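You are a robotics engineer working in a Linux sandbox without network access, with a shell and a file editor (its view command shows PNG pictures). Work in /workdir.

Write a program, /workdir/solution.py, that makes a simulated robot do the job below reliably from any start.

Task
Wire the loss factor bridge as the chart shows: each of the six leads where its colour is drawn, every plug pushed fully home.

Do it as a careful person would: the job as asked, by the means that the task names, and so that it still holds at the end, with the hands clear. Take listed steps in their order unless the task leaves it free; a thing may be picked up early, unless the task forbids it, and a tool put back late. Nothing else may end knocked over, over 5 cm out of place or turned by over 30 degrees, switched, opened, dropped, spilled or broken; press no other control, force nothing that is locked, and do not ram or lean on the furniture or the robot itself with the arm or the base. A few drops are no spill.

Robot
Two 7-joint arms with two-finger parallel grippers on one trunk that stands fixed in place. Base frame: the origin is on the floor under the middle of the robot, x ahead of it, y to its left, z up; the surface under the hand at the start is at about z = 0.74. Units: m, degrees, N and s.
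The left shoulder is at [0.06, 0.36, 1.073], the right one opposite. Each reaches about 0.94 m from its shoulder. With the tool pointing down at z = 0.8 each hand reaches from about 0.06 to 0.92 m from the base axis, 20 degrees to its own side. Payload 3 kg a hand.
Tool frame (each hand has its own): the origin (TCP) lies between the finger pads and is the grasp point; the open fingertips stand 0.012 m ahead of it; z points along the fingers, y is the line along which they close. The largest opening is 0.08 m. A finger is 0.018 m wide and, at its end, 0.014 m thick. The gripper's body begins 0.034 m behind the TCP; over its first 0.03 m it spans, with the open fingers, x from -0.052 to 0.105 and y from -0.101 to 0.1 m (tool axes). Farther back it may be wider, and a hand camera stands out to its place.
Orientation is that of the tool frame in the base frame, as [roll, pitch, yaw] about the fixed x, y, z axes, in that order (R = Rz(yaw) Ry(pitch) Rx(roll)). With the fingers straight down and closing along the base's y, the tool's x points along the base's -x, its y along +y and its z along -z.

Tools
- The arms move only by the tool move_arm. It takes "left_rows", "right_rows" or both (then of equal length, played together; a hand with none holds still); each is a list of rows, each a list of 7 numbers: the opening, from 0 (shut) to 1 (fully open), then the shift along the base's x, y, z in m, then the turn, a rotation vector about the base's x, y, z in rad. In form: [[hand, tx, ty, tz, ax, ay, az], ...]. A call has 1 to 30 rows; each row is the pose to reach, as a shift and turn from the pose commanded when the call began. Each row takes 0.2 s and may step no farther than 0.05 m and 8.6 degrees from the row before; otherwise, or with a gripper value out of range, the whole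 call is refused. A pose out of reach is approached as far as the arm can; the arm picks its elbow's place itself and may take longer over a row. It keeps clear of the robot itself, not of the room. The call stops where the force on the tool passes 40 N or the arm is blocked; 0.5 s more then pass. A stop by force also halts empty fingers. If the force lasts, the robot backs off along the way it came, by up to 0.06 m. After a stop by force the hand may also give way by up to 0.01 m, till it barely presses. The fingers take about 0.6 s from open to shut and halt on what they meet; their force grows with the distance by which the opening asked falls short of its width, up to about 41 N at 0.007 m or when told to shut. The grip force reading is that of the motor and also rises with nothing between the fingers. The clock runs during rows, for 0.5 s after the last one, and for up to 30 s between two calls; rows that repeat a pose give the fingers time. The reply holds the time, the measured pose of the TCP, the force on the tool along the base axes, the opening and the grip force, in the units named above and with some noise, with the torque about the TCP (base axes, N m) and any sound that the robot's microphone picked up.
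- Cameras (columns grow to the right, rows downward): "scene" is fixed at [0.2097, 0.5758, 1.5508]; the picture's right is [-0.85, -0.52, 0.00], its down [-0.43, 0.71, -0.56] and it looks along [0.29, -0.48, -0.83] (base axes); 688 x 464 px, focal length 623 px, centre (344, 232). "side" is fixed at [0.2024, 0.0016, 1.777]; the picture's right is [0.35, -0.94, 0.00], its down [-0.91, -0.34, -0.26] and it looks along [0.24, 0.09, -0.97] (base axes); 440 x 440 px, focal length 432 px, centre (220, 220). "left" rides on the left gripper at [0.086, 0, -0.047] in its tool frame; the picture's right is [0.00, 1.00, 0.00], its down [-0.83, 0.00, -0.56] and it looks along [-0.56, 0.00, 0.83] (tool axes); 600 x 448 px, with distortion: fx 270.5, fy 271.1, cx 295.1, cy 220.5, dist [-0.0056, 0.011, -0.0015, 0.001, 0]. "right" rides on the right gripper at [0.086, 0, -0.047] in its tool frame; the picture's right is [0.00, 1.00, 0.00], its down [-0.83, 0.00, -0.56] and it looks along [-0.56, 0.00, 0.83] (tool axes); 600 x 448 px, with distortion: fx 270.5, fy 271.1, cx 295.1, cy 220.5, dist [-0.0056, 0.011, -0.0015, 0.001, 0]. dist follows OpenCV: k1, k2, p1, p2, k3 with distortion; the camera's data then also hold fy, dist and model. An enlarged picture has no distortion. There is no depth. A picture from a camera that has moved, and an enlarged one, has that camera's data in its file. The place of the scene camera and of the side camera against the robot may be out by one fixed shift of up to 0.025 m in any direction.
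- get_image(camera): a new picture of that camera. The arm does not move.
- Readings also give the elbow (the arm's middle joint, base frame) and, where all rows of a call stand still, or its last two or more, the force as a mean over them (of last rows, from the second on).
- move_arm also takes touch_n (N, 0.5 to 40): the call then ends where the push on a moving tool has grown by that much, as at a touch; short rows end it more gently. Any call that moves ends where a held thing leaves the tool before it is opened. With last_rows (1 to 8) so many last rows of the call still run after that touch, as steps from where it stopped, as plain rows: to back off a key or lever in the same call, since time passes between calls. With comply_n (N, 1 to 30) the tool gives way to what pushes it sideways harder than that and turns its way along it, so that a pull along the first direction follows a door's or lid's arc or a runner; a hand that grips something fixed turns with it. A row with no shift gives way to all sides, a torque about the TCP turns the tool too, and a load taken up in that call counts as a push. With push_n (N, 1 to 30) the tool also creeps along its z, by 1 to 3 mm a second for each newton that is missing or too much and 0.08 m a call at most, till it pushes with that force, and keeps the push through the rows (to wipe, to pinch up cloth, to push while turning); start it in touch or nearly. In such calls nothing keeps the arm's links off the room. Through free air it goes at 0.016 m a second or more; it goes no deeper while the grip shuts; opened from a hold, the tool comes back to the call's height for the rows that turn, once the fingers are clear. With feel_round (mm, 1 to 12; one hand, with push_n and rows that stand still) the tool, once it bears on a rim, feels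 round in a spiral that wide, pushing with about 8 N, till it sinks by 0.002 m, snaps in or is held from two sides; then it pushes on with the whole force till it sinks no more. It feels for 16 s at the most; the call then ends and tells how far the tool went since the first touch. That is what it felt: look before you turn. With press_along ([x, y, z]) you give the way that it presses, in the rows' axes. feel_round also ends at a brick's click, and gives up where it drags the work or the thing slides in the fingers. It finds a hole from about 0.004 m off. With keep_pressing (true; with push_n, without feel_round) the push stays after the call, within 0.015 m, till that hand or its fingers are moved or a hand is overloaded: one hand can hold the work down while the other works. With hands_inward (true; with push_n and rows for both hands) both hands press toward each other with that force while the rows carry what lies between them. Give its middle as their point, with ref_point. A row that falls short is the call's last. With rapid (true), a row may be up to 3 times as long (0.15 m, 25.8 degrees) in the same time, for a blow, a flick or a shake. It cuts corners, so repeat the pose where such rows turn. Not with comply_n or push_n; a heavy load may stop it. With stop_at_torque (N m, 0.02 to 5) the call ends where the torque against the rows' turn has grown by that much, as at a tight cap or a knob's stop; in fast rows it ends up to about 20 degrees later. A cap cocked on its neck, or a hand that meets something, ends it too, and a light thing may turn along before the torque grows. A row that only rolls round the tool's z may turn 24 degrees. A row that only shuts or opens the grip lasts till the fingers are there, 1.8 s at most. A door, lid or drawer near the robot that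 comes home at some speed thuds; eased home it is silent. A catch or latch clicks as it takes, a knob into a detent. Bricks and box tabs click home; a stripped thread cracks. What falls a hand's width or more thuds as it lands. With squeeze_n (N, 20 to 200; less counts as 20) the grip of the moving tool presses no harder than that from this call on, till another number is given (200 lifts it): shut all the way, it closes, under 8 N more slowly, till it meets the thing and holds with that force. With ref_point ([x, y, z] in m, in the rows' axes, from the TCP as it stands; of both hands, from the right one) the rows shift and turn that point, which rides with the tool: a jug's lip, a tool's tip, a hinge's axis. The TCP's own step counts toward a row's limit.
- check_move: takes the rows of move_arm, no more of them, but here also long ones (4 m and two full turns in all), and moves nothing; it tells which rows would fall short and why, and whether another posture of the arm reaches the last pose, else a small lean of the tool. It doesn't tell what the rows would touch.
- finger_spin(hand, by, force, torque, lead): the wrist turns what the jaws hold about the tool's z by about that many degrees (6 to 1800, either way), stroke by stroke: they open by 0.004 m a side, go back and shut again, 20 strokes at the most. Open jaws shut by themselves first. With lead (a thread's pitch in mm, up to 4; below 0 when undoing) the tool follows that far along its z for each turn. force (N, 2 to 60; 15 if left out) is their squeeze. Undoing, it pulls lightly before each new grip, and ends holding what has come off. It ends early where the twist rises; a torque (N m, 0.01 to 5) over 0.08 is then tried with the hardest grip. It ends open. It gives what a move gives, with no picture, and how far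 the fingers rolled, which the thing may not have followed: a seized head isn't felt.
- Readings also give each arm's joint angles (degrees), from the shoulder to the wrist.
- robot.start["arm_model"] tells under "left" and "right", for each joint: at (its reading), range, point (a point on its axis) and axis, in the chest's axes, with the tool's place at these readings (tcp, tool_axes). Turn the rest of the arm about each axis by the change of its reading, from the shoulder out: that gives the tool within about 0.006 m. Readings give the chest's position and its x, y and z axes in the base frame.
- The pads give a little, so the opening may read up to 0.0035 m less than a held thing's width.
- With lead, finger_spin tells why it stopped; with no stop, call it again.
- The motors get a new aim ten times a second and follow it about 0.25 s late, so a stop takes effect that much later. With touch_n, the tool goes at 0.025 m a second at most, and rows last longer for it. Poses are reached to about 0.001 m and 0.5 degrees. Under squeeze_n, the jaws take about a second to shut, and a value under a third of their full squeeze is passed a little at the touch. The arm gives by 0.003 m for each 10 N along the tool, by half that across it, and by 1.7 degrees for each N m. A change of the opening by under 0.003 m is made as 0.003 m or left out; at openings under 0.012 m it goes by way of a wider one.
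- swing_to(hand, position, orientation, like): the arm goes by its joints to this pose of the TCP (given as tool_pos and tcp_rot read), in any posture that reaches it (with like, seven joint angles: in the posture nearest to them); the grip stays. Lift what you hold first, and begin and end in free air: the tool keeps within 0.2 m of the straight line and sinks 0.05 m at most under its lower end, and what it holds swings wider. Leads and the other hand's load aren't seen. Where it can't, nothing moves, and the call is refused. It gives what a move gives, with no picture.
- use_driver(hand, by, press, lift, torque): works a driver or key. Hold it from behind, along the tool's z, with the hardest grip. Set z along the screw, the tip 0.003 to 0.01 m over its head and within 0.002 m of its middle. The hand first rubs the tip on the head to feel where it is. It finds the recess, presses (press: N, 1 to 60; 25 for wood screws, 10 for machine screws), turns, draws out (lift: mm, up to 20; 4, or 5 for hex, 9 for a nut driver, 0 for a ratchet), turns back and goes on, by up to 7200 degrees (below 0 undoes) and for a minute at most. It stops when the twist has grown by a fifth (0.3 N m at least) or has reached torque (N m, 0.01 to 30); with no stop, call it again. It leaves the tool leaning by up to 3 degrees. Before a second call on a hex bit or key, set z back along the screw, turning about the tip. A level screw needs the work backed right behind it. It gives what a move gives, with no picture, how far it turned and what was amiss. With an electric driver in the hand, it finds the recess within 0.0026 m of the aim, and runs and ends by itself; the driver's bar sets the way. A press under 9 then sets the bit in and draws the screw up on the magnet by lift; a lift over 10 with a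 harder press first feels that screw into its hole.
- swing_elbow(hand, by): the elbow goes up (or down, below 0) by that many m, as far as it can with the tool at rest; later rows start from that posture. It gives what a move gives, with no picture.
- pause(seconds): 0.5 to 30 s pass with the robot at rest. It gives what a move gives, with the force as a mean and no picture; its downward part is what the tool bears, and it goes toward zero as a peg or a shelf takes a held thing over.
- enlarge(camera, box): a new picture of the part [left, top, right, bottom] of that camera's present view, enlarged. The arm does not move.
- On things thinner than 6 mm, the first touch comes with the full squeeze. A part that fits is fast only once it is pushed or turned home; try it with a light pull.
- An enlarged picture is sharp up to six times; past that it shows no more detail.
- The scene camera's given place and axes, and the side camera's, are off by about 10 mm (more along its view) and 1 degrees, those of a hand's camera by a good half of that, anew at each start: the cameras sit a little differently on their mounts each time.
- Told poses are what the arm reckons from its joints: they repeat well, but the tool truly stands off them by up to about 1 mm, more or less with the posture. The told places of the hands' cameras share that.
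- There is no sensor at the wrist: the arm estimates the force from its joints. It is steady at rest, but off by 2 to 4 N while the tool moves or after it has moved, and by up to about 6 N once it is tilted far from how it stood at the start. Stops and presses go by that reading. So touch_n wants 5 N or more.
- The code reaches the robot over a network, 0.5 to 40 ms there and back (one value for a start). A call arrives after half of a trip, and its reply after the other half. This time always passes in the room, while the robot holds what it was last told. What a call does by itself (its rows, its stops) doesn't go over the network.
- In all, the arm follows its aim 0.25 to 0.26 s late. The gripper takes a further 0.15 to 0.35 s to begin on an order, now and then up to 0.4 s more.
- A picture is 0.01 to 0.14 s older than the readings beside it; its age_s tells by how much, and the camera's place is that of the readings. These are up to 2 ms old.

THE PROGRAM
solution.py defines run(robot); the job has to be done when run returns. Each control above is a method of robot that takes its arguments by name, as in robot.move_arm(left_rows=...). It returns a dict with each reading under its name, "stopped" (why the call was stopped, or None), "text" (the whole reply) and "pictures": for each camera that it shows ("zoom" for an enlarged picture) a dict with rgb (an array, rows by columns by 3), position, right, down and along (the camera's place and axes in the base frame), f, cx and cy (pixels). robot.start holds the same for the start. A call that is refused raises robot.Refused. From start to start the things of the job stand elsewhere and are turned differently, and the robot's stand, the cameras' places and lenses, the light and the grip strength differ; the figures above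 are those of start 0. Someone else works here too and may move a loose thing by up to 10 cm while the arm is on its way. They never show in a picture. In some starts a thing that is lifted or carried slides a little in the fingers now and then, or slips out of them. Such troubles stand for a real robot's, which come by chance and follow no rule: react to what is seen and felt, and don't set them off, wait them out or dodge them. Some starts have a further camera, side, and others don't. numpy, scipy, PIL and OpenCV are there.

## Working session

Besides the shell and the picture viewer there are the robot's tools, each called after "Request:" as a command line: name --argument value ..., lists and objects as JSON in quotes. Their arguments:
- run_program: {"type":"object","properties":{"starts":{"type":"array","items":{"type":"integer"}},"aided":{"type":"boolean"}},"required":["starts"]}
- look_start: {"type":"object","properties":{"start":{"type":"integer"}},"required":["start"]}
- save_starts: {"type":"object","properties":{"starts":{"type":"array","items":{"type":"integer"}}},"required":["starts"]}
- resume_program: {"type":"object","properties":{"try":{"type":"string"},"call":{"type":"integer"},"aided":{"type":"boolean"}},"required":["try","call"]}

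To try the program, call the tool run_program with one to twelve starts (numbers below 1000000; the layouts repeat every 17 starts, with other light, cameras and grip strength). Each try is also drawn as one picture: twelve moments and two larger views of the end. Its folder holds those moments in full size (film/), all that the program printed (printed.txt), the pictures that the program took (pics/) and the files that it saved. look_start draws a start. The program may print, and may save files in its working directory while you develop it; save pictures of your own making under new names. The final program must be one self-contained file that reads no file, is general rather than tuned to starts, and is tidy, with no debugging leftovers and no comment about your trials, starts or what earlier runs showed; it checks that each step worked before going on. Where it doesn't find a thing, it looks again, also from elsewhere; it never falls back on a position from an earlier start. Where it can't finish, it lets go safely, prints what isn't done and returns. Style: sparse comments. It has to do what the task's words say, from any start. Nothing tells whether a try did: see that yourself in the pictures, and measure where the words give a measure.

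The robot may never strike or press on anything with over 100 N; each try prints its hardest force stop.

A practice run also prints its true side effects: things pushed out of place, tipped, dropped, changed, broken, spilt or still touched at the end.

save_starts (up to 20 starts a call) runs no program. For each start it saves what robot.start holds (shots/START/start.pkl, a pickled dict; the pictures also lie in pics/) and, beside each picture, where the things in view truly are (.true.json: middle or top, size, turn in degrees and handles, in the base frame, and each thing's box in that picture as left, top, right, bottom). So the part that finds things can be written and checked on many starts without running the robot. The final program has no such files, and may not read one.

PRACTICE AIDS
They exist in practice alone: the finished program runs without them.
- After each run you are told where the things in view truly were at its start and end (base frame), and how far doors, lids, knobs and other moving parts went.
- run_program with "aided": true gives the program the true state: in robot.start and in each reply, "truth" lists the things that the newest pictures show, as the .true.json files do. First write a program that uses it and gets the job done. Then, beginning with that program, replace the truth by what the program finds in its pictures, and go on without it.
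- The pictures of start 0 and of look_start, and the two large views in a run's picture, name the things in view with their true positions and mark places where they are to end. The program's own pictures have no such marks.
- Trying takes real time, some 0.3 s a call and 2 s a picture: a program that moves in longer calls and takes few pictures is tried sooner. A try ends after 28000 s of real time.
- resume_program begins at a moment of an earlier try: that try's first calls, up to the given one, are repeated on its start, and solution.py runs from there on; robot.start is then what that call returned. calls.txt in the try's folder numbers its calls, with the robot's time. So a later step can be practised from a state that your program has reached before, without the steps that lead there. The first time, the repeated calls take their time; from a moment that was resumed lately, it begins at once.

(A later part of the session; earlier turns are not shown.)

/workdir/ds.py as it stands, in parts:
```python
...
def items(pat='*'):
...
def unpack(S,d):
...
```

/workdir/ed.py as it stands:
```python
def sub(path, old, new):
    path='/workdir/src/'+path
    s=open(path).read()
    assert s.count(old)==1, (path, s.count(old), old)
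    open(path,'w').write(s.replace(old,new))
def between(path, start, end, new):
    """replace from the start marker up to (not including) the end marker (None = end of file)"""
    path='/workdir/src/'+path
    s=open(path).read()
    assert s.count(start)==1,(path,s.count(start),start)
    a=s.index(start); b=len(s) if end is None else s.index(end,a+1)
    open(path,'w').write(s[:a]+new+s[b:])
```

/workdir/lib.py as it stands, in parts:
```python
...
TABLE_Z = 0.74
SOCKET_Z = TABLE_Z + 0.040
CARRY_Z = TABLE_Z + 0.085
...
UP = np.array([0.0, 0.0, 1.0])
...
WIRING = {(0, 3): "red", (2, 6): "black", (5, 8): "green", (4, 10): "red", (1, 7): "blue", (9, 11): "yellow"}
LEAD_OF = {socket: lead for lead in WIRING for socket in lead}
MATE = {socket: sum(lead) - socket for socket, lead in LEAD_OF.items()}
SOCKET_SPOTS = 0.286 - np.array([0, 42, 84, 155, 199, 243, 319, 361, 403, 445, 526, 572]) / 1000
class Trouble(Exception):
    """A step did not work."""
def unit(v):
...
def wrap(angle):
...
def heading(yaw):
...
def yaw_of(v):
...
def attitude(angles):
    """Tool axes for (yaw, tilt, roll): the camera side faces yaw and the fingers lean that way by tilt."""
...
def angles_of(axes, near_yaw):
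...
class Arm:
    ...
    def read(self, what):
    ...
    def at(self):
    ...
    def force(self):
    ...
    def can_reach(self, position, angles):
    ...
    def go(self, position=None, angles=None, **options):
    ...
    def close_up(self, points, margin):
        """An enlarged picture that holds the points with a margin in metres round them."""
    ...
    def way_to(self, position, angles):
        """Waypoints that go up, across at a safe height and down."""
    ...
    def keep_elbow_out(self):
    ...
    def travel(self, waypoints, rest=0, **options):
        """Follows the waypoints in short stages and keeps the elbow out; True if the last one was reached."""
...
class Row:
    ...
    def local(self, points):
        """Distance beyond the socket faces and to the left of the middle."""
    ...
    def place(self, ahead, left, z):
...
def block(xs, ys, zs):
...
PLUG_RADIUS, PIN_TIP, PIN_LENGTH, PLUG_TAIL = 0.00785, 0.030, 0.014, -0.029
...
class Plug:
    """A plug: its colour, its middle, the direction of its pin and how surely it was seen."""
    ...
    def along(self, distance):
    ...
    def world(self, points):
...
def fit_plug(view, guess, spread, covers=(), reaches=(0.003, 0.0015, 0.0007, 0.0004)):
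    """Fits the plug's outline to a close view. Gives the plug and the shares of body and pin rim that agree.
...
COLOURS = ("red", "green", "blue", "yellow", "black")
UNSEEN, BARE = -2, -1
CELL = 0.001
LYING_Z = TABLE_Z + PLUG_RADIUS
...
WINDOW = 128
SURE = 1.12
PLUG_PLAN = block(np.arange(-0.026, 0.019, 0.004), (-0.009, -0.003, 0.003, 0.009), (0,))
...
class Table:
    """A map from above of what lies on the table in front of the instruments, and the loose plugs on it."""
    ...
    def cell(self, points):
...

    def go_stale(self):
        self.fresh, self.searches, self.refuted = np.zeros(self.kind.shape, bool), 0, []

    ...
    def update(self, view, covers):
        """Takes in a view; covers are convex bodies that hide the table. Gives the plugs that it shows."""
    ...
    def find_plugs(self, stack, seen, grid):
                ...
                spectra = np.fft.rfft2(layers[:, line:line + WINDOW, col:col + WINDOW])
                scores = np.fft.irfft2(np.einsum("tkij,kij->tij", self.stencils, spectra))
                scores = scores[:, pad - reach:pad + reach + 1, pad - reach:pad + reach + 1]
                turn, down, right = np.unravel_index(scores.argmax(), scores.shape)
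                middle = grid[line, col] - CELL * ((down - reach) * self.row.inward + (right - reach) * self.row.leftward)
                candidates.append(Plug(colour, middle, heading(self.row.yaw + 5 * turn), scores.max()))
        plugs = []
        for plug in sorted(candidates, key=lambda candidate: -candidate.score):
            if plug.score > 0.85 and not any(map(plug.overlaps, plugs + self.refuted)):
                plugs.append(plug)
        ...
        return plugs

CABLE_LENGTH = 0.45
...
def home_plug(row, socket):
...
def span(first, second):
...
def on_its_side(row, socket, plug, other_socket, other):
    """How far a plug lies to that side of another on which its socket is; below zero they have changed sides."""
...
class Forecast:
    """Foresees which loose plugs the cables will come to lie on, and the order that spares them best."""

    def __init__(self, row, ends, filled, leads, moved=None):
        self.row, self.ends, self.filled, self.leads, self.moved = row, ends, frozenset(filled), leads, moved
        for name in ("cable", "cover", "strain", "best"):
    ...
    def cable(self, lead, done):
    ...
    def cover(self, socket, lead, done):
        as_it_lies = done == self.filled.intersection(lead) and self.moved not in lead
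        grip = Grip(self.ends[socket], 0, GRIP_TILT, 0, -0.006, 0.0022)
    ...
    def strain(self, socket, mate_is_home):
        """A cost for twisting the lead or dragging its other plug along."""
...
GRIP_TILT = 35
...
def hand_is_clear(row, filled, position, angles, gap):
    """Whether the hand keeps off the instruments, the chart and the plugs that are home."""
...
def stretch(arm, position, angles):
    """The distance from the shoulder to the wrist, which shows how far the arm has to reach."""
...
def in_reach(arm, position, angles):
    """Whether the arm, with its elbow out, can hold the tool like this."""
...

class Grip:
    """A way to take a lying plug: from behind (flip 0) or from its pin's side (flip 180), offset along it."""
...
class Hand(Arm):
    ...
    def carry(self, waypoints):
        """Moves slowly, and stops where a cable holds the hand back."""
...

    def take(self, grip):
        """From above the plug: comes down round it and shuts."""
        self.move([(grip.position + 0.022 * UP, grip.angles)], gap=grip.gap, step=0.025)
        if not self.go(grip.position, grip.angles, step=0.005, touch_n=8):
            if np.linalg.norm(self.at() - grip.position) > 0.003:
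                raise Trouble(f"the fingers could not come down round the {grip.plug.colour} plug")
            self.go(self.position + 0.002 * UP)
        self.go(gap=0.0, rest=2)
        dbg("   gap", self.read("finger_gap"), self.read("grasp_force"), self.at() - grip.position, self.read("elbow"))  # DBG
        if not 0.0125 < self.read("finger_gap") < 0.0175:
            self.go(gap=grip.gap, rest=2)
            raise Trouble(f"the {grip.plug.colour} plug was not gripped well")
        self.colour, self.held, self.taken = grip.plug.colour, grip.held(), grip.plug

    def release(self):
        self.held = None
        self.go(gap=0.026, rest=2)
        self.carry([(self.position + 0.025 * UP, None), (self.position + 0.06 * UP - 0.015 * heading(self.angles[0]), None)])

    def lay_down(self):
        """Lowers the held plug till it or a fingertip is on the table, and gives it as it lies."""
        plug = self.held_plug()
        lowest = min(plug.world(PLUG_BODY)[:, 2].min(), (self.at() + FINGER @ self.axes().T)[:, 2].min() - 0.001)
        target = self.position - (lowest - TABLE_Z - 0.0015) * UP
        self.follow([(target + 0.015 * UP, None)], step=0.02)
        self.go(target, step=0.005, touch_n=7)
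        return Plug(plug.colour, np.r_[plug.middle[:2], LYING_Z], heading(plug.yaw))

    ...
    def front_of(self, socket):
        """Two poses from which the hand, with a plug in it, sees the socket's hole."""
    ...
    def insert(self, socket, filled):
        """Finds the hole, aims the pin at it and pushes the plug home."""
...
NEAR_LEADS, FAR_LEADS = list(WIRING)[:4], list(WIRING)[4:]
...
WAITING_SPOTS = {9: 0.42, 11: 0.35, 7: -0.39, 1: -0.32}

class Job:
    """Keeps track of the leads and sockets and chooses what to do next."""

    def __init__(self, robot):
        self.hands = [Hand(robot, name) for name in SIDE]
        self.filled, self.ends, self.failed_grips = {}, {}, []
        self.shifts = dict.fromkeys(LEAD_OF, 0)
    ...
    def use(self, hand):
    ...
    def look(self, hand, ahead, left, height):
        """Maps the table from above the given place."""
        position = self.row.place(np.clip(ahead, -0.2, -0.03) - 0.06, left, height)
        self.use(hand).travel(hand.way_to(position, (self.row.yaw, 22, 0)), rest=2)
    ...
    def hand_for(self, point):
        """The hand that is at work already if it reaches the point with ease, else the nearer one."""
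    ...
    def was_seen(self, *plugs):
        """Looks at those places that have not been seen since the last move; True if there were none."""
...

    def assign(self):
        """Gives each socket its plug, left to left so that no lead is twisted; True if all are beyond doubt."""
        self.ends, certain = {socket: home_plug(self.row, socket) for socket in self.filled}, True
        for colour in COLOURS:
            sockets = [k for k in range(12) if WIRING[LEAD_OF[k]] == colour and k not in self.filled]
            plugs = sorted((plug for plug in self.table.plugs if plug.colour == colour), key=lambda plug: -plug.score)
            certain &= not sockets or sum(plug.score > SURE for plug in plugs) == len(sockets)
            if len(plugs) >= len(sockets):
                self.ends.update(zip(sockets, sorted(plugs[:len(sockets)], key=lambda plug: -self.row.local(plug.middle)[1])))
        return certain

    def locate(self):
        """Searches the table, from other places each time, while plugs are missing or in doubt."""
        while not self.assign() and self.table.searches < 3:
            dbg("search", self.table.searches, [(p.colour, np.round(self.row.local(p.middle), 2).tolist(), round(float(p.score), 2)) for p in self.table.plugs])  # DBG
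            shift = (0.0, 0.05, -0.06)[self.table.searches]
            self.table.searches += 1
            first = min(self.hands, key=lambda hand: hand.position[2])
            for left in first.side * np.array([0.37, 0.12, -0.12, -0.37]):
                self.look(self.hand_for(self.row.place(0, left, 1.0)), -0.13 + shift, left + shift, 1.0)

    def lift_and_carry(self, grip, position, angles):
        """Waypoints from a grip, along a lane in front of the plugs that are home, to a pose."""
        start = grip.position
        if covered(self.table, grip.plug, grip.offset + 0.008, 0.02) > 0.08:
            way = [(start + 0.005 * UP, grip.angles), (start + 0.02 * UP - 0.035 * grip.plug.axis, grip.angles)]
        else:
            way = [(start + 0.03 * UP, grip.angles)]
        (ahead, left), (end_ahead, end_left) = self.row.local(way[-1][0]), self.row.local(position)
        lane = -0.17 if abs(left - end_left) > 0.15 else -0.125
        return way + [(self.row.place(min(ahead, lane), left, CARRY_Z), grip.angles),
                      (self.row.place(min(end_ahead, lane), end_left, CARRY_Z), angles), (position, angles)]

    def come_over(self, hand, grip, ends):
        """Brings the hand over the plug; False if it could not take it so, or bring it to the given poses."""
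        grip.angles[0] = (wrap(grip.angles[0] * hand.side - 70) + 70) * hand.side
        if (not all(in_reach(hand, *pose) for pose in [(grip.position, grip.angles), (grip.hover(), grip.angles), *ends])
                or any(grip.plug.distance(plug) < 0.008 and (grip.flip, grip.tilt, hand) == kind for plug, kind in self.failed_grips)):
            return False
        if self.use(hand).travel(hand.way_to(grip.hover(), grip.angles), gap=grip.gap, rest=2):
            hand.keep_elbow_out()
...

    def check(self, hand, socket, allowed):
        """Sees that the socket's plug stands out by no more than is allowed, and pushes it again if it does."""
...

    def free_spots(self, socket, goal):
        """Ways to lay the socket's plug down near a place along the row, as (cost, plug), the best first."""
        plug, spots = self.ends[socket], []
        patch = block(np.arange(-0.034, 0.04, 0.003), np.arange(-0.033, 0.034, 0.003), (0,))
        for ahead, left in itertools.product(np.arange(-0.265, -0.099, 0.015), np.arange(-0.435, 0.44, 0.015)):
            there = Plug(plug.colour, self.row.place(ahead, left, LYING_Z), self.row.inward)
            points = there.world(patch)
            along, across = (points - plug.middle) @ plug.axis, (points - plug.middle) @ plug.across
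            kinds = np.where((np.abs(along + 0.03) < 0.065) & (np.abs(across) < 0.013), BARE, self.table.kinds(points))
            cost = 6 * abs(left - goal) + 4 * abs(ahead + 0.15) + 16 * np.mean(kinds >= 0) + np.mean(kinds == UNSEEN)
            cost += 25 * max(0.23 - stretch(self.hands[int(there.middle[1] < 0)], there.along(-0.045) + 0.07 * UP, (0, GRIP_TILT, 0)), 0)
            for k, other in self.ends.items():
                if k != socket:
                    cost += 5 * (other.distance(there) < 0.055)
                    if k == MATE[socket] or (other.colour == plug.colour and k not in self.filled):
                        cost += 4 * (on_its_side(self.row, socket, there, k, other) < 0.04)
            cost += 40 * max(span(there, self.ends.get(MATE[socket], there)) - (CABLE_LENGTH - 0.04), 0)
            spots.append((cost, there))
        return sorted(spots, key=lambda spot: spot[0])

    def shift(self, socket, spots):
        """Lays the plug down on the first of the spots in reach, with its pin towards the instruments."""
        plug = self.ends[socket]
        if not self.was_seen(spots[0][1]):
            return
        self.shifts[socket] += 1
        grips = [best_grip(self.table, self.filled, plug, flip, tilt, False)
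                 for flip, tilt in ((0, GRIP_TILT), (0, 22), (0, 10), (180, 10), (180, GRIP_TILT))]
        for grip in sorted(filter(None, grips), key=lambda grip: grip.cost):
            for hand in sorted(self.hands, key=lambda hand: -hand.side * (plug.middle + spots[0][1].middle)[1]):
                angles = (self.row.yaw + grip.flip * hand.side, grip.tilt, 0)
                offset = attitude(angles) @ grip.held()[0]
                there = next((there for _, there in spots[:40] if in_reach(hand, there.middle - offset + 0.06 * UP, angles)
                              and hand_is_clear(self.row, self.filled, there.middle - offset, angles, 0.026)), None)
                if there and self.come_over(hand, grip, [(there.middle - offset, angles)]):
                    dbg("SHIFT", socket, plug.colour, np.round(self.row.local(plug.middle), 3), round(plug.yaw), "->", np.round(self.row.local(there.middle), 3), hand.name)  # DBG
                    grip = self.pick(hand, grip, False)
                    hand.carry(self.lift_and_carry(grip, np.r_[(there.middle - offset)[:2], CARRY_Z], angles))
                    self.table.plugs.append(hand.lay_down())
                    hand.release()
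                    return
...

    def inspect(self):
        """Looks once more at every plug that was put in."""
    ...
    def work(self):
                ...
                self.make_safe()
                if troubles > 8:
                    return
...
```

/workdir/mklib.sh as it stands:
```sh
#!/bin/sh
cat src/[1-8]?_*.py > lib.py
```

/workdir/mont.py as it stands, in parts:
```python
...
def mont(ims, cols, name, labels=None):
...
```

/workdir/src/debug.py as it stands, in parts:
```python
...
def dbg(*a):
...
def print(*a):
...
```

View /workdir/v/a.png

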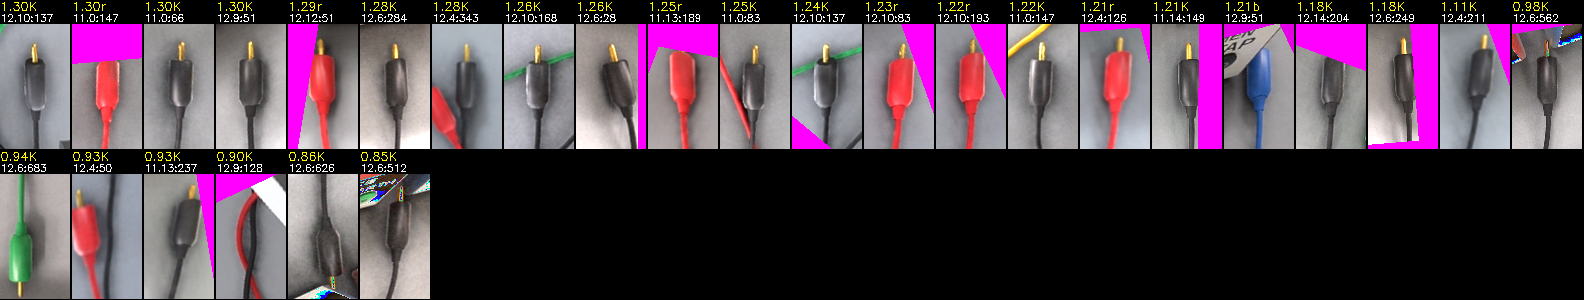

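```bash
cd /workdir && cp -r src src_old2 && cat > e1.py <<'EOF'
from ed import *
sub('40_table.py','SURE = 1.12','SURE = 1.05')
sub('40_table.py','plug.score > 0.85','plug.score > 0.8')
sub('40_table.py','''    def go_stale(self):''','''    def cover(self, plug, start, end):
        """The length of another lead's cable that lies on a stretch of the plug."""
        steps = np.arange(-0.027, 0.0145, CELL)
        steps = steps[(steps >= start) & (steps <= end)]
        aside = np.arange(-0.005, 0.0051, CELL)
        kinds = self.kinds(plug.middle + steps[:, None, None] * plug.axis + aside[:, None] * plug.across)
        on_plug = np.abs(aside) < 0.0025 + 0.5 * np.maximum(steps[:, None] + 0.021, 0)
        return CELL * np.sum((on_plug & (kinds >= 0) & (kinds != COLOURS.index(plug.colour))).sum(1) >= 2)

    def trace(self, plug):
        """Points of the plug's cable, 5 mm apart, as far as the map shows it."""
        points, yaw, turns = [np.r_[plug.along(PLUG_TAIL)[:2], LYING_Z]], plug.yaw + 180, np.arange(-30, 31, 3)
        ray = block(np.arange(0.002, 0.021, 0.002), (-CELL, 0, CELL), (0,))
        while len(points) < 36:
            kinds = np.array([self.kinds(Plug(None, points[-1], heading(yaw + turn)).world(ray)) for turn in turns])
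            own = np.mean(kinds == COLOURS.index(plug.colour), 1)
            best = np.argmax(own + 0.3 * np.mean((kinds != BARE) & (kinds < 4), 1) * (own < 1) - 0.004 * np.abs(turns))
            if own[best] < 0.2:
                break
            yaw += turns[best]
            points.append(points[-1] + 0.005 * heading(yaw))
        return np.array(points)

    def go_stale(self):''')
between('50_grips.py','class Grip:',None,'''def tip_drop(tilt):
    return 0.012 * np.cos(np.radians(tilt)) + 0.009 * np.sin(np.radians(tilt))


class Grip:
    """A way to take a lying plug: from behind (flip 0) or from its pin's side (flip 180), offset along it."""

    widths = (0.0125, 0.0175)

    def __init__(self, plug, flip, tilt, skew, offset, clearance):
        self.plug, self.flip, self.tilt, self.skew, self.offset = plug, flip, tilt, skew, offset
        self.clearance, self.traps = clearance, False
        self.angles = np.array([wrap(plug.yaw + flip + skew), tilt, 0.0])
        self.gap = 0.025 + 0.0005 * abs(skew)
        self.position = plug.along(offset)
        self.position[2] = max(self.position[2], LYING_Z - 0.0007) - PLUG_RADIUS + clearance + tip_drop(tilt)
        self.cost = (3 * bool(flip) + (GRIP_TILT - tilt) / 20 + abs(skew) / 10 + 60 * abs(offset + 0.006)
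                     + 0.1 * (clearance > 0.003))

    def hover(self):
        return self.position - 0.04 * heading(self.angles[0]) + 0.06 * UP

    def held(self):
        """The plug as it will sit in the tool frame once the jaws have squared it."""
        axis = heading(self.angles[0] - self.flip) * np.cos(np.radians(self.plug.pitch)) + self.plug.axis[2] * UP
        middle = self.plug.along(self.offset) - self.offset * axis
        return (middle - self.position) @ attitude(self.angles), axis @ attitude(self.angles)

    def pose_for(self, there, side):
        """The hand's pose when the plug lies there, or None if this grip cannot bring it there."""
        angles = (there.yaw + self.flip * side, self.tilt, 0)
        return there.middle - attitude(angles) @ self.held()[0], angles

    def under_fingers(self, inner):
        spread = np.arange(inner, self.gap / 2 + 0.0165, 0.002)
        patch = block(np.arange(-0.011, 0.0151, 0.002), np.r_[spread, -spread], (0,))
        return Plug(None, self.position, heading(self.angles[0])).world(patch)

    def on_plugs(self, table, points):
        share = 0.0
        for other in table.plugs:
            if 0.012 < other.distance(self.plug) < 0.25 and other.score > SURE:
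                s, t = (points - other.middle) @ other.axis, np.abs((points - other.middle) @ other.across)
                share += np.mean((s > -0.03) & (s < 0.031) & (t < np.where(np.abs(s + 0.002) < 0.019, 0.009, 0.004)))
        return 60 * share + 3 * (share > 0)

    def weigh(self, table):
        """Adds a cost for what lies where the fingers come down, or on the plug between them."""
        points = self.under_fingers(0.0105 + 0.00025 * abs(self.skew))
        kinds = table.kinds(points)
        cables = np.mean(np.where(kinds == COLOURS.index("black"), 0.5, kinds >= 0))
        cover = table.cover(self.plug, self.offset - 0.012, self.offset + 0.012)
        self.traps = cover > 0.002
        self.cost += cables * (12 if self.clearance < 0.003 else 3) + self.on_plugs(table, points) + self.traps * (4 + 100 * cover)


class Tow(Grip):
    """A way to take a plug's cable, further back, and tow the plug out."""

    widths = (0.0003, 0.006)

    def __init__(self, plug, flip, tilt, course, k):
        self.plug, self.flip, self.tilt, self.traps = plug, flip, tilt, False
        self.back = unit(course[k + 2] - course[k - 2])
        self.angles, self.gap = np.array([wrap(yaw_of(-self.back) + flip), tilt, 0.0]), 0.014
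        self.position = np.r_[course[k, :2], TABLE_Z + tip_drop(tilt) - 0.001]
        self.cost = 2.5 + 3 * bool(flip) + abs(tilt - 22) / 40 + 0.08 * abs(k - 4) + 3 * (1 + self.back @ plug.axis)

    def pose_for(self, there, side):
        move = (there.middle - self.plug.middle) * [1, 1, 0]
        back = move @ self.back
        if 0.05 < back < 0.25 and np.linalg.norm(move - back * self.back) < min(back, 0.08):
            return self.position + move + 0.004 * UP, self.angles
        return None

    def weigh(self, table):
        points = self.under_fingers(0.001)
        kinds = table.kinds(points)
        aside = np.abs((points - self.position) @ heading(self.angles[0] + 90))
        own = kinds == COLOURS.index(self.plug.colour)
        clutter = np.where(own, aside > 0.005, np.where(kinds == COLOURS.index("black"), 0.6, kinds >= 0))
        self.cost += (30 * clutter.mean() + self.on_plugs(table, points) + 4 * np.mean(kinds == UNSEEN)
                      + 3 * (1 - own[aside < 0.002].mean()))


def best_grip(table, filled, plug, kind, failed, offsets=(-0.006, -0.011, -0.002, 0.0005, 0.006, 0.011)):
    """The cheapest grip of a kind (class, flip, tilt) with the hand clear of the instruments, or None."""
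    if kind[0] is Tow:
        course = table.trace(plug)
        grips = [Tow(plug, *kind[1:], course, k) for k in range(3, len(course) - 2)]
    else:
        grips = [Grip(plug, *kind[1:], skew, offset, clearance) for skew in (0, 7, -7, 14, -14, 21, -21, 28, -28)
                 for offset in offsets for clearance in (0.0022, 0.0045)]
    for grip in grips:
        grip.weigh(table)
        for old in failed:
            distance = np.linalg.norm((old.position - grip.position)[:2])
            if type(old) is kind[0] and distance < 0.02:
                grip.cost += 1.5 + 2 * (distance < 0.004 and old.tilt == grip.tilt)
    for grip in sorted(grips, key=lambda grip: grip.cost):
        if hand_is_clear(table.row, filled, grip.position, grip.angles, grip.gap):
            return grip
    return None
''')
EOF
python e1.py && ./mklib.sh && cat > t20.py <<'EOF'
import lib as S, ds, numpy as np, re, cv2
from scipy.spatial.transform import Rotation
from mont import mont
T={}; ims=[];lab=[]; prev=None
for d in ds.items():
    if d['kind']=='hover': prev=d; continue
    if d['kind']!='held' or d['pos'][2]>0.765: continue
    v,row,cov=ds.unpack(S,d); t=T.setdefault(d['run'],None) or S.Table(row); T[d['run']]=t
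    t.plugs=[]; hv,_,hc=ds.unpack(S,prev); found=t.update(hv,hc)
    near=[p for p in found if np.linalg.norm((p.middle-d['pos'])[:2])<0.025]
    if not near: print(d['run'],d['call'],'none'); continue
    p=near[0]; p,b,pin=S.fit_plug(hv,p,(0.003,0.003,0.002,0.1,0.06),hc)
    off=(np.array(d['pos'])-p.middle)@p.axis
    c0=t.cover(p,off-0.012,off+0.012); call=t.cover(p,-1,1)
    R=Rotation.from_euler('xyz',d['rot'],degrees=True).as_matrix(); yaw=S.angles_of(R,0)[0]
    if abs(S.wrap(yaw-p.yaw))>90: yaw+=180
    h=S.Plug(p.colour,np.r_[d['pos'][:2],S.LYING_Z]-off*S.heading(yaw),S.heading(yaw))
    t.update(v,cov); c1=t.cover(h,off-0.012,off+0.008)
    if c0 or c1 or call:
        print(d['run'],d['call'],p.colour,'off %.3f hover %.3f all %.3f shut %.3f'%(off,c0,call,c1)); ims+=[cv2.resize(hv.rgb,(220,165)),cv2.resize(v.rgb,(220,165))]; lab+=[f"{d['run']}:{d['call']}",'']
mont(ims,8,'v/a.png',lab)
EOF
python t20.py
```

```text
012.4 384 red off 0.011 hover 0.000 all 0.000 shut 0.003
012.6 339 red off -0.005 hover 0.013 all 0.023 shut 0.000
012.9 201 black off 0.011 hover 0.000 all 0.000 shut 0.003
```

```bash
cd /workdir && python lp.py 012.4:380 012.4:384 012.4:379L 012.9:197 012.9:201 012.9:196L
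```

```text
(no output)
```

View /workdir/v/a.png

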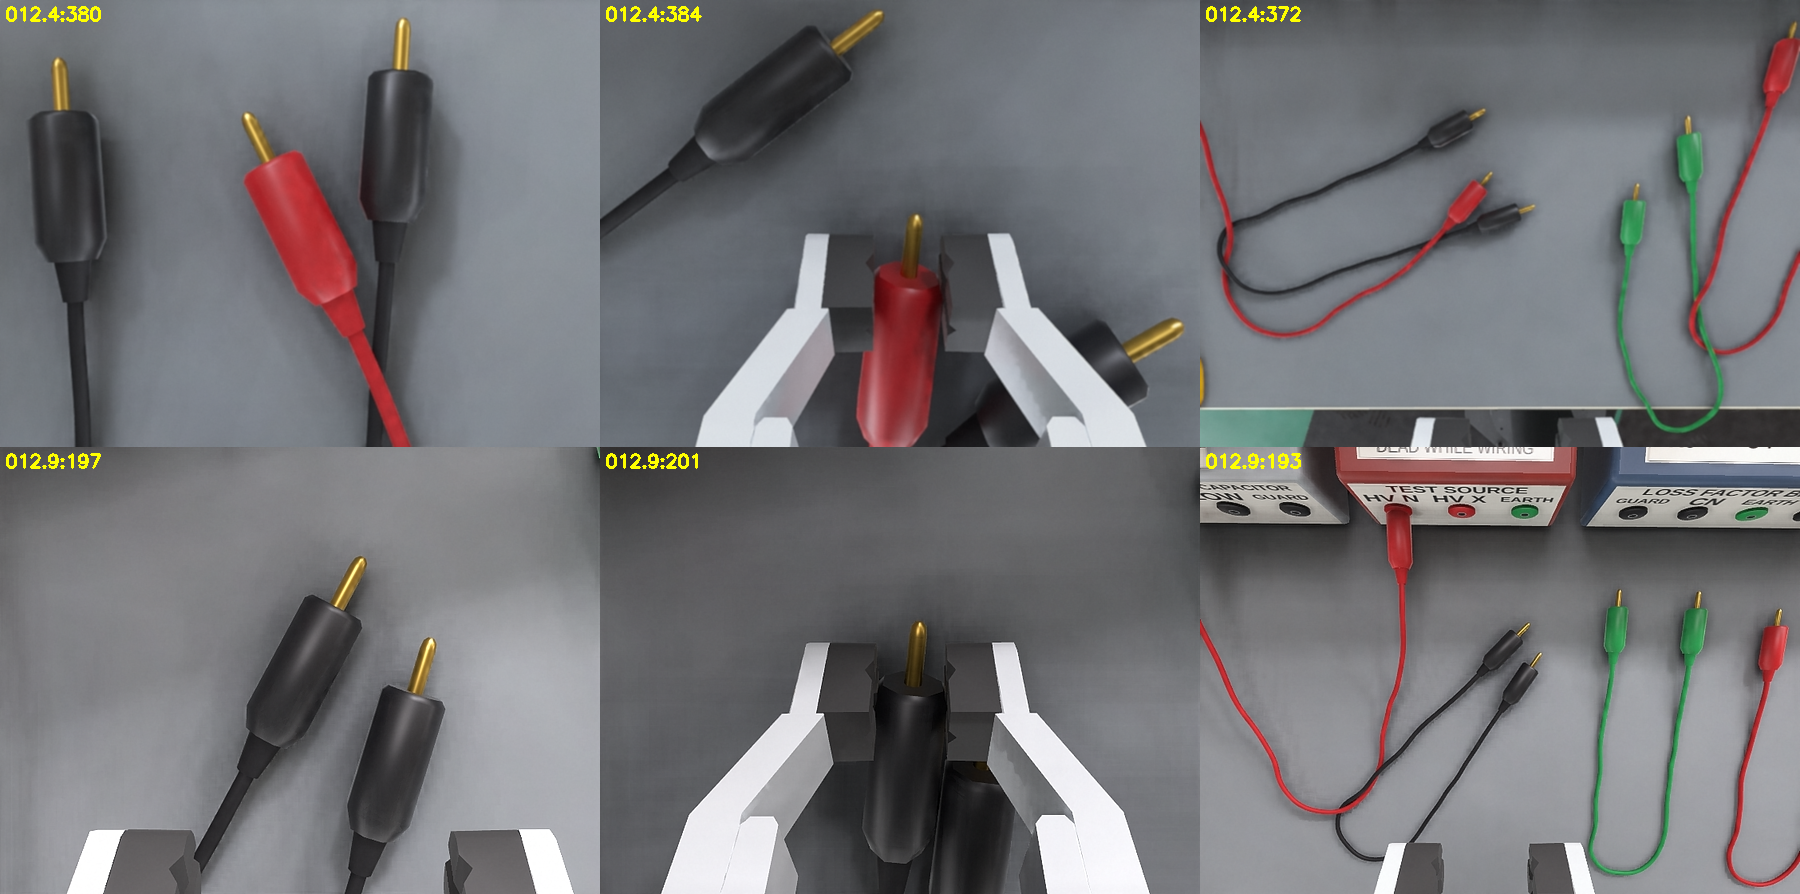

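```bash
cd /workdir && cat > e1.py <<'EOF'
from ed import *
sub('40_table.py','''    def go_stale(self):''','''    def without(self, plug):
        """The map as it would be without the plug and the first stretch of its cable."""
        course = np.stack(self.cell(np.vstack([plug.along(PIN_TIP), self.trace(plug)]))[::-1], 1)
        gone = cv2.polylines(np.zeros(self.kind.shape, np.uint8), [course.astype(np.int32)], False, 1, 22)
        return np.where((gone > 0) & (self.kind == COLOURS.index(plug.colour)), BARE, self.kind)

    def go_stale(self):''')
sub('50_grips.py','''    def pose_for(self, there, side):
        """The hand's pose when the plug lies there, or None if this grip cannot bring it there."""
''','''    def can_bring(self, there):
        return not self.traps or there.distance(self.plug) < 0.13

    def pose_for(self, there, side):
        """The hand's pose when the plug lies there."""
''')
between('50_grips.py','''    def pose_for(self, there, side):
        move =''','''    def weigh(self, table):
        points = self.under_fingers(0.001)''','''    def can_bring(self, there):
        move = there.middle - self.plug.middle
        back = move @ self.back
        return 0.05 < back < 0.25 and np.linalg.norm(move - back * self.back) < min(back, 0.08)

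    def pose_for(self, there, side):
        return self.position + (there.middle - self.plug.middle) * [1, 1, 0] + 0.004 * UP, self.angles

''')
sub('50_grips.py','TABLE_Z + tip_drop(tilt) - 0.001]','TABLE_Z + tip_drop(tilt) - 0.0005]')
between('50_grips.py','def best_grip','    if kind[0] is Tow','''def best_grip(table, filled, plug, kind, failed):
    """The cheapest grip of a kind (class, flip, tilt) with the hand clear of the instruments, or None."""
''')
sub('50_grips.py','''        grips = [Tow(plug, *kind[1:], course, k) for''','''        grips = [Tow(plug, *kind[1:], course, k) for''')
sub('50_grips.py','''        grips = [Grip(plug, *kind[1:], skew, offset, clearance) for skew in (0, 7, -7, 14, -14, 21, -21, 28, -28)
                 for offset in offsets for clearance in (0.0022, 0.0045)]''','''        grips = [kind[0](plug, *kind[1:], skew, offset, clearance) for skew in range(-28, 29, 7)
                 for offset in kind[0].offsets for clearance in (0.0022, 0.0045)]''')
sub('50_grips.py','''    widths = (0.0125, 0.0175)
''','''    widths = (0.0125, 0.0175)
    offsets = (-0.006, -0.011, -0.002, 0.0005, 0.006, 0.011)
''')
sub('50_grips.py','''class Tow(Grip):''','''class RearGrip(Grip):
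    """A grip that leaves enough of the plug free to push it home."""

    offsets = Grip.offsets[:4]


class Tow(Grip):''')
sub('50_grips.py','if type(old) is kind[0] and distance < 0.02:','if old.widths == grip.widths and distance < 0.02:')
sub('50_grips.py','''def tip_drop''','''def grip_kind(grip):
    return type(grip), grip.flip, grip.tilt


def tip_drop''')
sub('50_grips.py','''    for grip in sorted(grips, key=lambda grip: grip.cost):
        if hand_is_clear(table.row, filled, grip.position, grip.angles, grip.gap):
            return grip
    return None
''','''    return next((grip for grip in sorted(grips, key=lambda grip: grip.cost)
                 if hand_is_clear(table.row, filled, grip.position, grip.angles, grip.gap)), None)


TO_PLUG_IN = (RearGrip, 0, GRIP_TILT)
TO_SHIFT = list(itertools.product((Grip, Tow), (0, 180), (GRIP_TILT, 22, 10)))
''')
between('60_hand.py','    def take(self, grip):','    def lay_down','''    def take(self, grip):
        """From above the plug: comes down round it, or round its cable, and shuts."""
        self.move([(grip.position + 0.022 * UP, grip.angles)], gap=grip.gap, step=0.025)
        if not self.go(grip.position, grip.angles, step=0.005, touch_n=8):
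            if np.linalg.norm(self.at() - grip.position) > 0.003:
                raise Trouble(f"the fingers could not come down round the {grip.plug.colour} lead")
            self.go(self.position + 0.001 * UP)
        self.go(gap=0.0, rest=2)
        dbg("   gap", self.read("finger_gap"), self.read("grasp_force"), self.at() - grip.position, self.force())  # DBG
        if not grip.widths[0] < self.read("finger_gap") < grip.widths[1]:
            self.go(gap=grip.gap, rest=2)
            raise Trouble(f"the {grip.plug.colour} lead was not gripped well")
        if not isinstance(grip, Tow):
            self.colour, self.held, self.taken = grip.plug.colour, grip.held(), grip.plug

    def tow(self, grip, end):
        self.carry([(grip.position + 0.01 * grip.back + 0.005 * UP, None), (grip.position + 0.04 * grip.back + 0.02 * UP, None),
                    (end - 0.015 * grip.back + 0.016 * UP, None), (end, None)])
        dbg("   towed", self.read("finger_gap"), self.force())  # DBG
        self.release(grip.gap)

    def release(self, gap=0.026):
        self.held = None
        self.go(gap=gap, rest=2)
        self.carry([(self.position + 0.025 * UP, None), (self.position + 0.06 * UP - 0.015 * heading(self.angles[0]), None)])

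''')
sub('70_job.py','''

class Job:''','''SEARCH_PLACES = [(ahead + shift, left + shift) for shift in (0.0, 0.05, -0.06)
                 for ahead, left in ((0.0, 0.42), (-0.13, 0.37), (-0.13, 0.12), (-0.13, -0.12), (-0.13, -0.37), (0.0, -0.42))]


class Job:''')
sub('70_job.py','self.filled, self.ends, self.failed_grips = {}, {}, []','self.filled, self.ends, self.failed_grips, self.out_of_reach = {}, {}, [], []')
sub('70_job.py','np.clip(ahead, -0.2, -0.03) - 0.06','np.clip(ahead, -0.2, 0.03 if abs(left) > 0.33 else -0.03) - 0.06')
between('70_job.py','    def assign(self):','    def check(self','''    def assign(self):
        """Gives each socket its plug, left to left so that no lead is twisted. Returns the colours in doubt."""
        self.ends, doubts = {socket: home_plug(self.row, socket) for socket in self.filled}, []
        for colour in COLOURS:
            sockets = [k for k in range(12) if WIRING[LEAD_OF[k]] == colour and k not in self.filled]
            plugs = sorted((plug for plug in self.table.plugs if plug.colour == colour), key=lambda plug: -plug.score)
            if sockets and sum(plug.score > SURE for plug in plugs) != len(sockets):
                doubts.append(colour)
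            if len(plugs) >= len(sockets):
                self.ends.update(zip(sockets, sorted(plugs[:len(sockets)], key=lambda plug: -self.row.local(plug.middle)[1])))
        return doubts

    def locate(self):
        """Looks again at plugs that are in doubt, and searches the table from other places for those missing."""
        side = min(self.hands, key=lambda hand: hand.position[2]).side
        while doubts := self.assign():
            if self.was_seen(*(plug for plug in self.table.plugs if plug.colour in doubts)):
                if self.table.searches >= (len(SEARCH_PLACES) if len(self.ends) < 12 else 6):
                    return
                dbg("search", self.table.searches, [(p.colour, np.round(self.row.local(p.middle), 2).tolist(), round(float(p.score), 2)) for p in self.table.plugs if p.colour in doubts])  # DBG
                ahead, left = SEARCH_PLACES[self.table.searches]
                self.table.searches += 1
                self.look(self.hand_for(self.row.place(ahead, side * left, 1.0)), ahead, side * left, 1.0)

    def lift_and_carry(self, grip, position, angles):
        """Waypoints from a grip, along a lane in front of the plugs that are home, to a pose."""
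        start, front = grip.position, grip.plug.world(block(np.arange(0.016, 0.032, CELL), np.arange(-5, 6) * CELL, (0,)))
        foreign = ~np.isin(self.table.kinds(front), (UNSEEN, BARE, COLOURS.index("yellow"), COLOURS.index(grip.plug.colour)))
        if self.table.cover(grip.plug, grip.offset + 0.012, 1) > 0.002 or foreign.mean() > 0.15:
            way = [(start + 0.004 * UP, grip.angles), (start + 0.012 * UP - 0.04 * grip.plug.axis, grip.angles)]
        else:
            way = [(start + 0.03 * UP, grip.angles)]
        (ahead, left), (end_ahead, end_left) = self.row.local(way[-1][0]), self.row.local(position)
        lane = -0.17 if abs(left - end_left) > 0.15 else -0.125
        return way + [(self.row.place(min(ahead, lane), left, position[2]), grip.angles),
                      (self.row.place(min(end_ahead, lane), end_left, position[2]), angles), (position, angles)]

    def come_over(self, hand, grip, ends):
        """Brings the hand over the plug; False if it could not take it so, or bring it to the given poses."""
        grip.angles[0] = (wrap(grip.angles[0] * hand.side - 70) + 70) * hand.side
        way = (hand, grip.flip, grip.tilt)
        if (not all(in_reach(hand, *pose) for pose in [(grip.position, grip.angles), (grip.hover(), grip.angles), *ends])
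                or any(np.linalg.norm(grip.position - spot) < 0.02 and way == old for spot, old in self.out_of_reach)):
            return False
        if self.use(hand).travel(hand.way_to(grip.hover(), grip.angles), gap=grip.gap, rest=2):
            hand.keep_elbow_out()
            if hand.can_reach(grip.position, grip.angles):
                return True
        dbg("   cannot come over", hand.name, grip.position, grip.angles, hand.reply["stopped"], np.round(hand.read("joint angles")))  # DBG
        self.out_of_reach.append((grip.position, way))
        return False

    def look_closer(self, hand, grip):
        """Takes a close look from above and gives the corrected grip, or None if things are not as they seemed."""
        plug = grip.plug
        view, covers = hand.close_up([plug.middle, grip.position], 0.055), self.covers(hand)
        self.table.update(view, covers)
        near = [other for other in self.table.plugs if other.colour == plug.colour and other.distance(plug) < 0.02
                and abs(wrap(other.yaw - plug.yaw)) < 25]
        if not near:
            dbg("!! gone", plug.colour)  # DBG
            return None
        plug = near[0]
        if not isinstance(grip, Tow):
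            fitted, body, pin = fit_plug(view, plug, (0.003, 0.003, 0.002, 0.1, 0.06), covers)
            dbg("   fit", fitted.middle, "yaw %.1f pitch %.1f agree %.2f %.2f score %.2f" % (fitted.yaw, fitted.pitch, body, pin, plug.score))  # DBG
            self.table.plugs.remove(plug)
            if body < 0.4 and plug.score < SURE:
                self.table.refuted.append(plug)
                return None
            plug = fitted if body > 0.4 else plug
            self.table.plugs.append(plug)
        closer = best_grip(self.table, self.filled, plug, grip_kind(grip), self.failed_grips)
        dbg("   grip", closer and (type(closer).__name__, closer.flip, closer.tilt, getattr(closer, "skew", 0), getattr(closer, "offset", 0), getattr(closer, "clearance", 0), bool(closer.traps), round(float(closer.cost), 2)), round(float(grip.cost), 2))  # DBG
        if not closer or closer.cost > grip.cost + 2.5 or np.linalg.norm(closer.position - grip.position) > 0.04:
            return None
        closer.angles[0] = grip.angles[0] + wrap(closer.angles[0] - grip.angles[0])
        return closer

    def take(self, hand, grip):
        self.table.go_stale()
        self.failed_grips.append(grip)
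        hand.take(grip)
        self.failed_grips.pop()
        self.table.plugs.remove(grip.plug)
        hand.close_up([grip.plug.along(-0.015), grip.plug.along(PIN_TIP), grip.position], 0.03)  # DBG

    def plug_in(self, socket):
        """Puts the socket's plug in if one hand can do it all; False if none can."""
        plug = self.ends[socket]
        grip = best_grip(self.table, self.filled, plug, TO_PLUG_IN, self.failed_grips)
        if not grip or grip.cost + 3 * grip.traps > 4.5 + 1.5 * self.shifts[socket]:
            dbg("no direct grip for", socket, grip and (round(float(grip.cost), 1), bool(grip.traps)))  # DBG
            return False
        for hand in sorted(self.hands, key=lambda hand: -hand.side * (plug.middle + self.row.sockets[socket])[1]):
            front = hand.front_of(socket)
            home = (self.row.place(-0.01, SOCKET_SPOTS[socket], SOCKET_Z + 0.01), front[0][1])
            if self.come_over(hand, grip, front + [home]):
                dbg("PLUG", plug.colour, np.round(self.row.local(plug.middle), 3), round(plug.yaw), "->", socket, hand.name)  # DBG
                if grip := self.look_closer(hand, grip):
                    self.take(hand, grip)
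                    hand.carry(self.lift_and_carry(grip, *front[0]))
                    hand.insert(socket, self.filled)
                    self.check(hand, socket, 0.003)
                return True
        return False

''')
between('70_job.py','    def free_spots','    def inspect','''    def free_spots(self, socket, goal):
        """Places to lay the socket's plug down, near a given one along the row; the best first."""
        plug, spots = self.ends[socket], []
        kind = self.table.without(plug)
        patch = block(np.arange(-0.034, 0.04, 0.003), np.arange(-0.033, 0.034, 0.003), (0,))
        for ahead, left in itertools.product(np.arange(-0.265, -0.099, 0.015), np.arange(-0.435, 0.44, 0.015)):
            there = Plug(plug.colour, self.row.place(ahead, left, LYING_Z), self.row.inward)
            kinds = kind[self.table.cell(there.world(patch))]
            cost = 6 * abs(left - goal) + 4 * abs(ahead + 0.15) + 16 * np.mean(kinds >= 0) + np.mean(kinds == UNSEEN)
            cost += 25 * max(0.23 - stretch(self.hands[int(there.middle[1] < 0)], there.along(-0.045) + 0.07 * UP, (0, GRIP_TILT, 0)), 0)
            cost += 40 * max(min(0.04 + 0.02 * self.shifts[socket], 0.1) - there.distance(plug), 0)
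            for k, other in self.ends.items():
                if k != socket:
                    cost += 5 * (other.distance(there) < 0.055)
                    if k == MATE[socket] or (other.colour == plug.colour and k not in self.filled):
                        cost += 4 * (on_its_side(self.row, socket, there, k, other) < 0.04)
            cost += 40 * max(span(there, self.ends.get(MATE[socket], there)) - (CABLE_LENGTH - 0.04), 0)
            spots.append((cost, there))
        return sorted(spots, key=lambda spot: spot[0])

    def shift(self, socket, goal=None):
        """Lays the plug down in a free place near the goal along the row, or near by; False if no hand can."""
        plug, options = self.ends[socket], []
        spots = self.free_spots(socket, self.row.local(plug.middle)[1] if goal is None else goal)
        if not self.was_seen(spots[0][1]):
            return True
        grips = [best_grip(self.table, self.filled, plug, kind, self.failed_grips) for kind in TO_SHIFT]
        for grip, hand in itertools.product(filter(None, grips), self.hands):
            for cost, there in (spot for spot in spots if grip.can_bring(spot[1])):
                position, angles = grip.pose_for(there, hand.side)
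                if (in_reach(hand, position + 0.06 * UP, angles) and in_reach(hand, position, angles)
                        and hand_is_clear(self.row, self.filled, position, angles, 0.026)):
                    options.append((grip.cost + cost - hand.side * (plug.middle + there.middle)[1], grip, hand, there))
                    break
        for _, grip, hand, there in sorted(options, key=lambda option: option[0]):
            if self.come_over(hand, grip, []):
                dbg("PULL" if isinstance(grip, Tow) else "SHIFT", socket, plug.colour, np.round(self.row.local(plug.middle), 3), round(plug.yaw), "->", np.round(self.row.local(there.middle), 3), hand.name)  # DBG
                if grip := self.look_closer(hand, grip):
                    self.shifts[socket] += 1
                    self.take(hand, grip)
                    position, angles = grip.pose_for(there, hand.side)
                    if isinstance(grip, Tow):
                        self.table.plugs.append(there)
                        hand.tow(grip, position)
                    else:
                        height = TABLE_Z + 0.045 if grip.traps else CARRY_Z
                        hand.carry(self.lift_and_carry(grip, np.r_[position[:2], height], angles))
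                        self.table.plugs.append(hand.lay_down())
                        hand.release()
                return True
        dbg("!! cannot shift", socket)  # DBG
        return False

    def clear_the_way(self, forecast):
        """Moves a far lead's plug aside if a cable would come to lie on it; True if there was something to see to."""
        for socket, goal in WAITING_SPOTS.items():
            lead = LEAD_OF[socket]
            if (all(k in self.ends and k not in self.filled for k in lead) and not self.shifts[socket]
                    and abs(self.row.local(self.ends[socket].middle)[1]) < abs(goal) - 0.03
                    and any(map(forecast.in_the_way, lead))
                    and (not self.was_seen(self.ends[socket]) or self.shift(socket, goal))):
                return True
        return False

    def advance(self, lead):
        """Plugs in an end of a far lead, or brings one nearer by as much as its cable allows."""
        sockets = [k for k in lead if k not in self.filled]
        if not self.was_seen(*(self.ends[k] for k in sockets)):
            return True
        forecast = Forecast(self.row, self.ends, self.filled, [lead])
        if any(forecast.strain(k, MATE[k] in self.filled) < 0.5 and self.plug_in(k) for k in sockets):
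            return True

        def gain(k):
            home = home_plug(self.row, k)
            return self.ends[k].distance(home) - self.free_spots(k, SOCKET_SPOTS[k])[0][1].distance(home) - 0.02 * self.shifts[k]

        return any(self.shift(k, SOCKET_SPOTS[k]) for k in sorted(sockets, key=gain, reverse=True))

    def step(self):
        """Takes one look, or moves one plug."""
        self.locate()
        near, far = ([lead for lead in leads if all(k in self.ends for k in lead)] for leads in (NEAR_LEADS, FAR_LEADS))
        forecast = Forecast(self.row, self.ends, self.filled, near)
        cost, order = forecast.best(forecast.filled)
        dbg("plan %.2f" % cost, [(k, round(r, 2)) for k, r in order])  # DBG
        if order and self.clear_the_way(forecast):
            return
        for socket, _ in order:
            if not self.was_seen(self.ends[socket], self.ends[MATE[socket]]) or self.plug_in(socket) or self.shift(socket):
                return
        if not any(self.advance(lead) for lead in far if any(k not in self.filled for k in lead)):
            self.table.go_stale()
            self.out_of_reach.clear()
            raise Trouble("no loose plug can be found and reached")

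''')
sub('70_job.py','if troubles > 8:','if troubles > 12:')
sub('45_cables.py','''    def __init__(self, row, ends, filled, leads, moved=None):
        self.row, self.ends, self.filled, self.leads, self.moved = row, ends, frozenset(filled), leads, moved''','''    def __init__(self, row, ends, filled, leads):
        self.row, self.ends, self.filled, self.leads = row, ends, frozenset(filled), leads''')
sub('45_cables.py','done == self.filled.intersection(lead) and self.moved not in lead','done == self.filled.intersection(lead)')
EOF
python e1.py && ./mklib.sh && python -m pyflakes lib.py 2>&1 | grep -v "dbg" | head; cat > t21.py <<'EOF'
# traces and tow grips on logged looks
import lib as S, ds, numpy as np, cv2, sys, time
from mont import mont
want=[a.split(':') for a in sys.argv[1:]]; ims=[];lab=[]
for run,call in want:
    D=[d for d in ds.items(run.replace('.','_start')) if d['kind']!='held' and d['call']<=int(call)][-4:]
    t=None
    for d in D:
        v,row,cov=ds.unpack(S,d); t=t or S.Table(row); t.update(v,cov)
    pal=np.array([(220,40,40),(40,180,60),(40,80,230),(230,200,30),(0,0,0),(90,60,90),(170,170,170)],np.uint8); im=pal[t.kind].copy()
    t0=time.time()
    for p in t.plugs:
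        c=np.stack(t.cell(t.trace(p))[::-1],1)
        for q in c: cv2.circle(im,tuple(map(int,q)),1,(255,255,255),-1)
        gs=[S.best_grip(t,D[-1]['filled'],p,k,[]) for k in S.TO_SHIFT]
        print(run,p.colour,np.round(row.local(p.middle),2),[g and round(float(g.cost),1) for g in gs])
        g=min((g for g in gs[6:] if g),key=lambda g:g.cost,default=None)
        if g: cv2.circle(im,tuple(map(int,t.cell(g.position)[::-1])),7,(255,0,255),2)
    print(time.time()-t0)
    ims.append(im[:, :]); lab.append(run)
mont(ims,2,'v/a.png',lab)
EOF
python t21.py 012.6:335 012.6:828 012.4:380 012.12:721
```

```text
python3.13: No module named pyflakes
012.6 red [-0.14  0.21] [1.3, 1.9, 2.5, 4.2, 4.9, 5.5, 4.0, 3.7, 4.0, 6.9, 6.6, 6.9]
012.6 yellow [-0.11  0.42] [0.1, 0.8, 1.4, 3.1, 3.8, 4.4, 3.2, 2.8, 3.1, 6.1, 5.8, 6.1]
012.6 yellow [-0.11  0.35] [0.2, 0.9, 1.5, 3.3, 3.9, 4.5, 3.7, 3.4, 3.7, 6.7, 6.3, 6.6]
012.6 black [-0.1   0.09] [0.2, 0.9, 1.5, 4.2, 3.9, 4.5, 2.9, 2.6, 2.9, 5.8, 5.5, 5.8]
1.5245723724365234
012.6 yellow [-0.11  0.42] [0.1, 0.8, 1.4, 3.1, 3.8, 4.4, 3.4, 3.1, 3.4, 6.3, 6.0, 6.3]
012.6 yellow [-0.11  0.35] [0.1, 0.8, 1.4, 3.2, 3.8, 4.4, 3.3, 3.0, 3.3, 6.4, 6.0, 6.3]
012.6 red [-0.1  -0.17] [0.2, 0.9, 1.5, None, None, 5.2, 6.0, 5.7, 6.0, 9.3, 8.7, 9.0]
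012.6 red [-0.11 -0.24] [0.0, 0.7, 1.2, 3.0, 3.6, 4.2, 2.9, 2.6, 2.9, 5.8, 5.5, 5.8]
012.6 blue [-0.07 -0.3 ] [0.0, 0.7, 4.3, None, 4.6, 4.2, 3.0, 2.7, 3.0, 5.9, 5.6, 5.9]
012.6 blue [-0.08 -0.36] [0.2, 0.8, 1.4, 5.2, 3.8, 4.4, 3.0, 2.7, 3.0, 6.0, 5.7, 6.0]
2.3237648010253906
012.4 red [-0.16  0.08] [12.4, 13.0, 13.6, 14.0, 14.7, 15.3, 4.5, 4.2, 4.5, 7.4, 7.1, 7.4]
012.4 black [-0.1   0.09] [0.2, 0.8, 1.7, 6.1, 6.7, 6.4, 2.8, 2.5, 2.8, 6.1, 5.5, 5.8]
012.4 black [-0.17  0.05] [1.0, 1.7, 2.3, 6.2, 6.8, 7.4, 4.5, 4.2, 4.5, 7.5, 7.2, 7.5]
012.4 green [-0.12 -0.1 ] [0.2, 0.9, 1.5, 3.2, 3.9, 4.5, 3.3, 2.9, 3.2, 6.3, 6.0, 6.3]
012.4 green [-0.17 -0.06] [0.2, 0.9, 1.5, 3.2, 3.9, 4.5, 3.0, 2.6, 2.9, 6.0, 5.7, 6.0]
012.4 yellow [-0.13  0.44] [0.2, 0.8, 1.4, 3.1, 3.8, 4.4, 2.8, 2.5, 2.8, 5.8, 5.5, 5.8]
012.4 yellow [-0.14  0.34] [0.1, 0.7, 1.3, 3.0, 3.7, 4.3, 2.9, 2.5, 2.8, 5.9, 5.6, 5.9]
2.6327059268951416
012.12 yellow [0.07 0.35] [None, None, None, None, None, None, None, None, None, None, None, None]
012.12 yellow [0.03 0.41] [None, None, None, 4.7, 6.1, 7.5, 4.5, 4.2, 4.3, None, None, None]
0.6133279800415039
```

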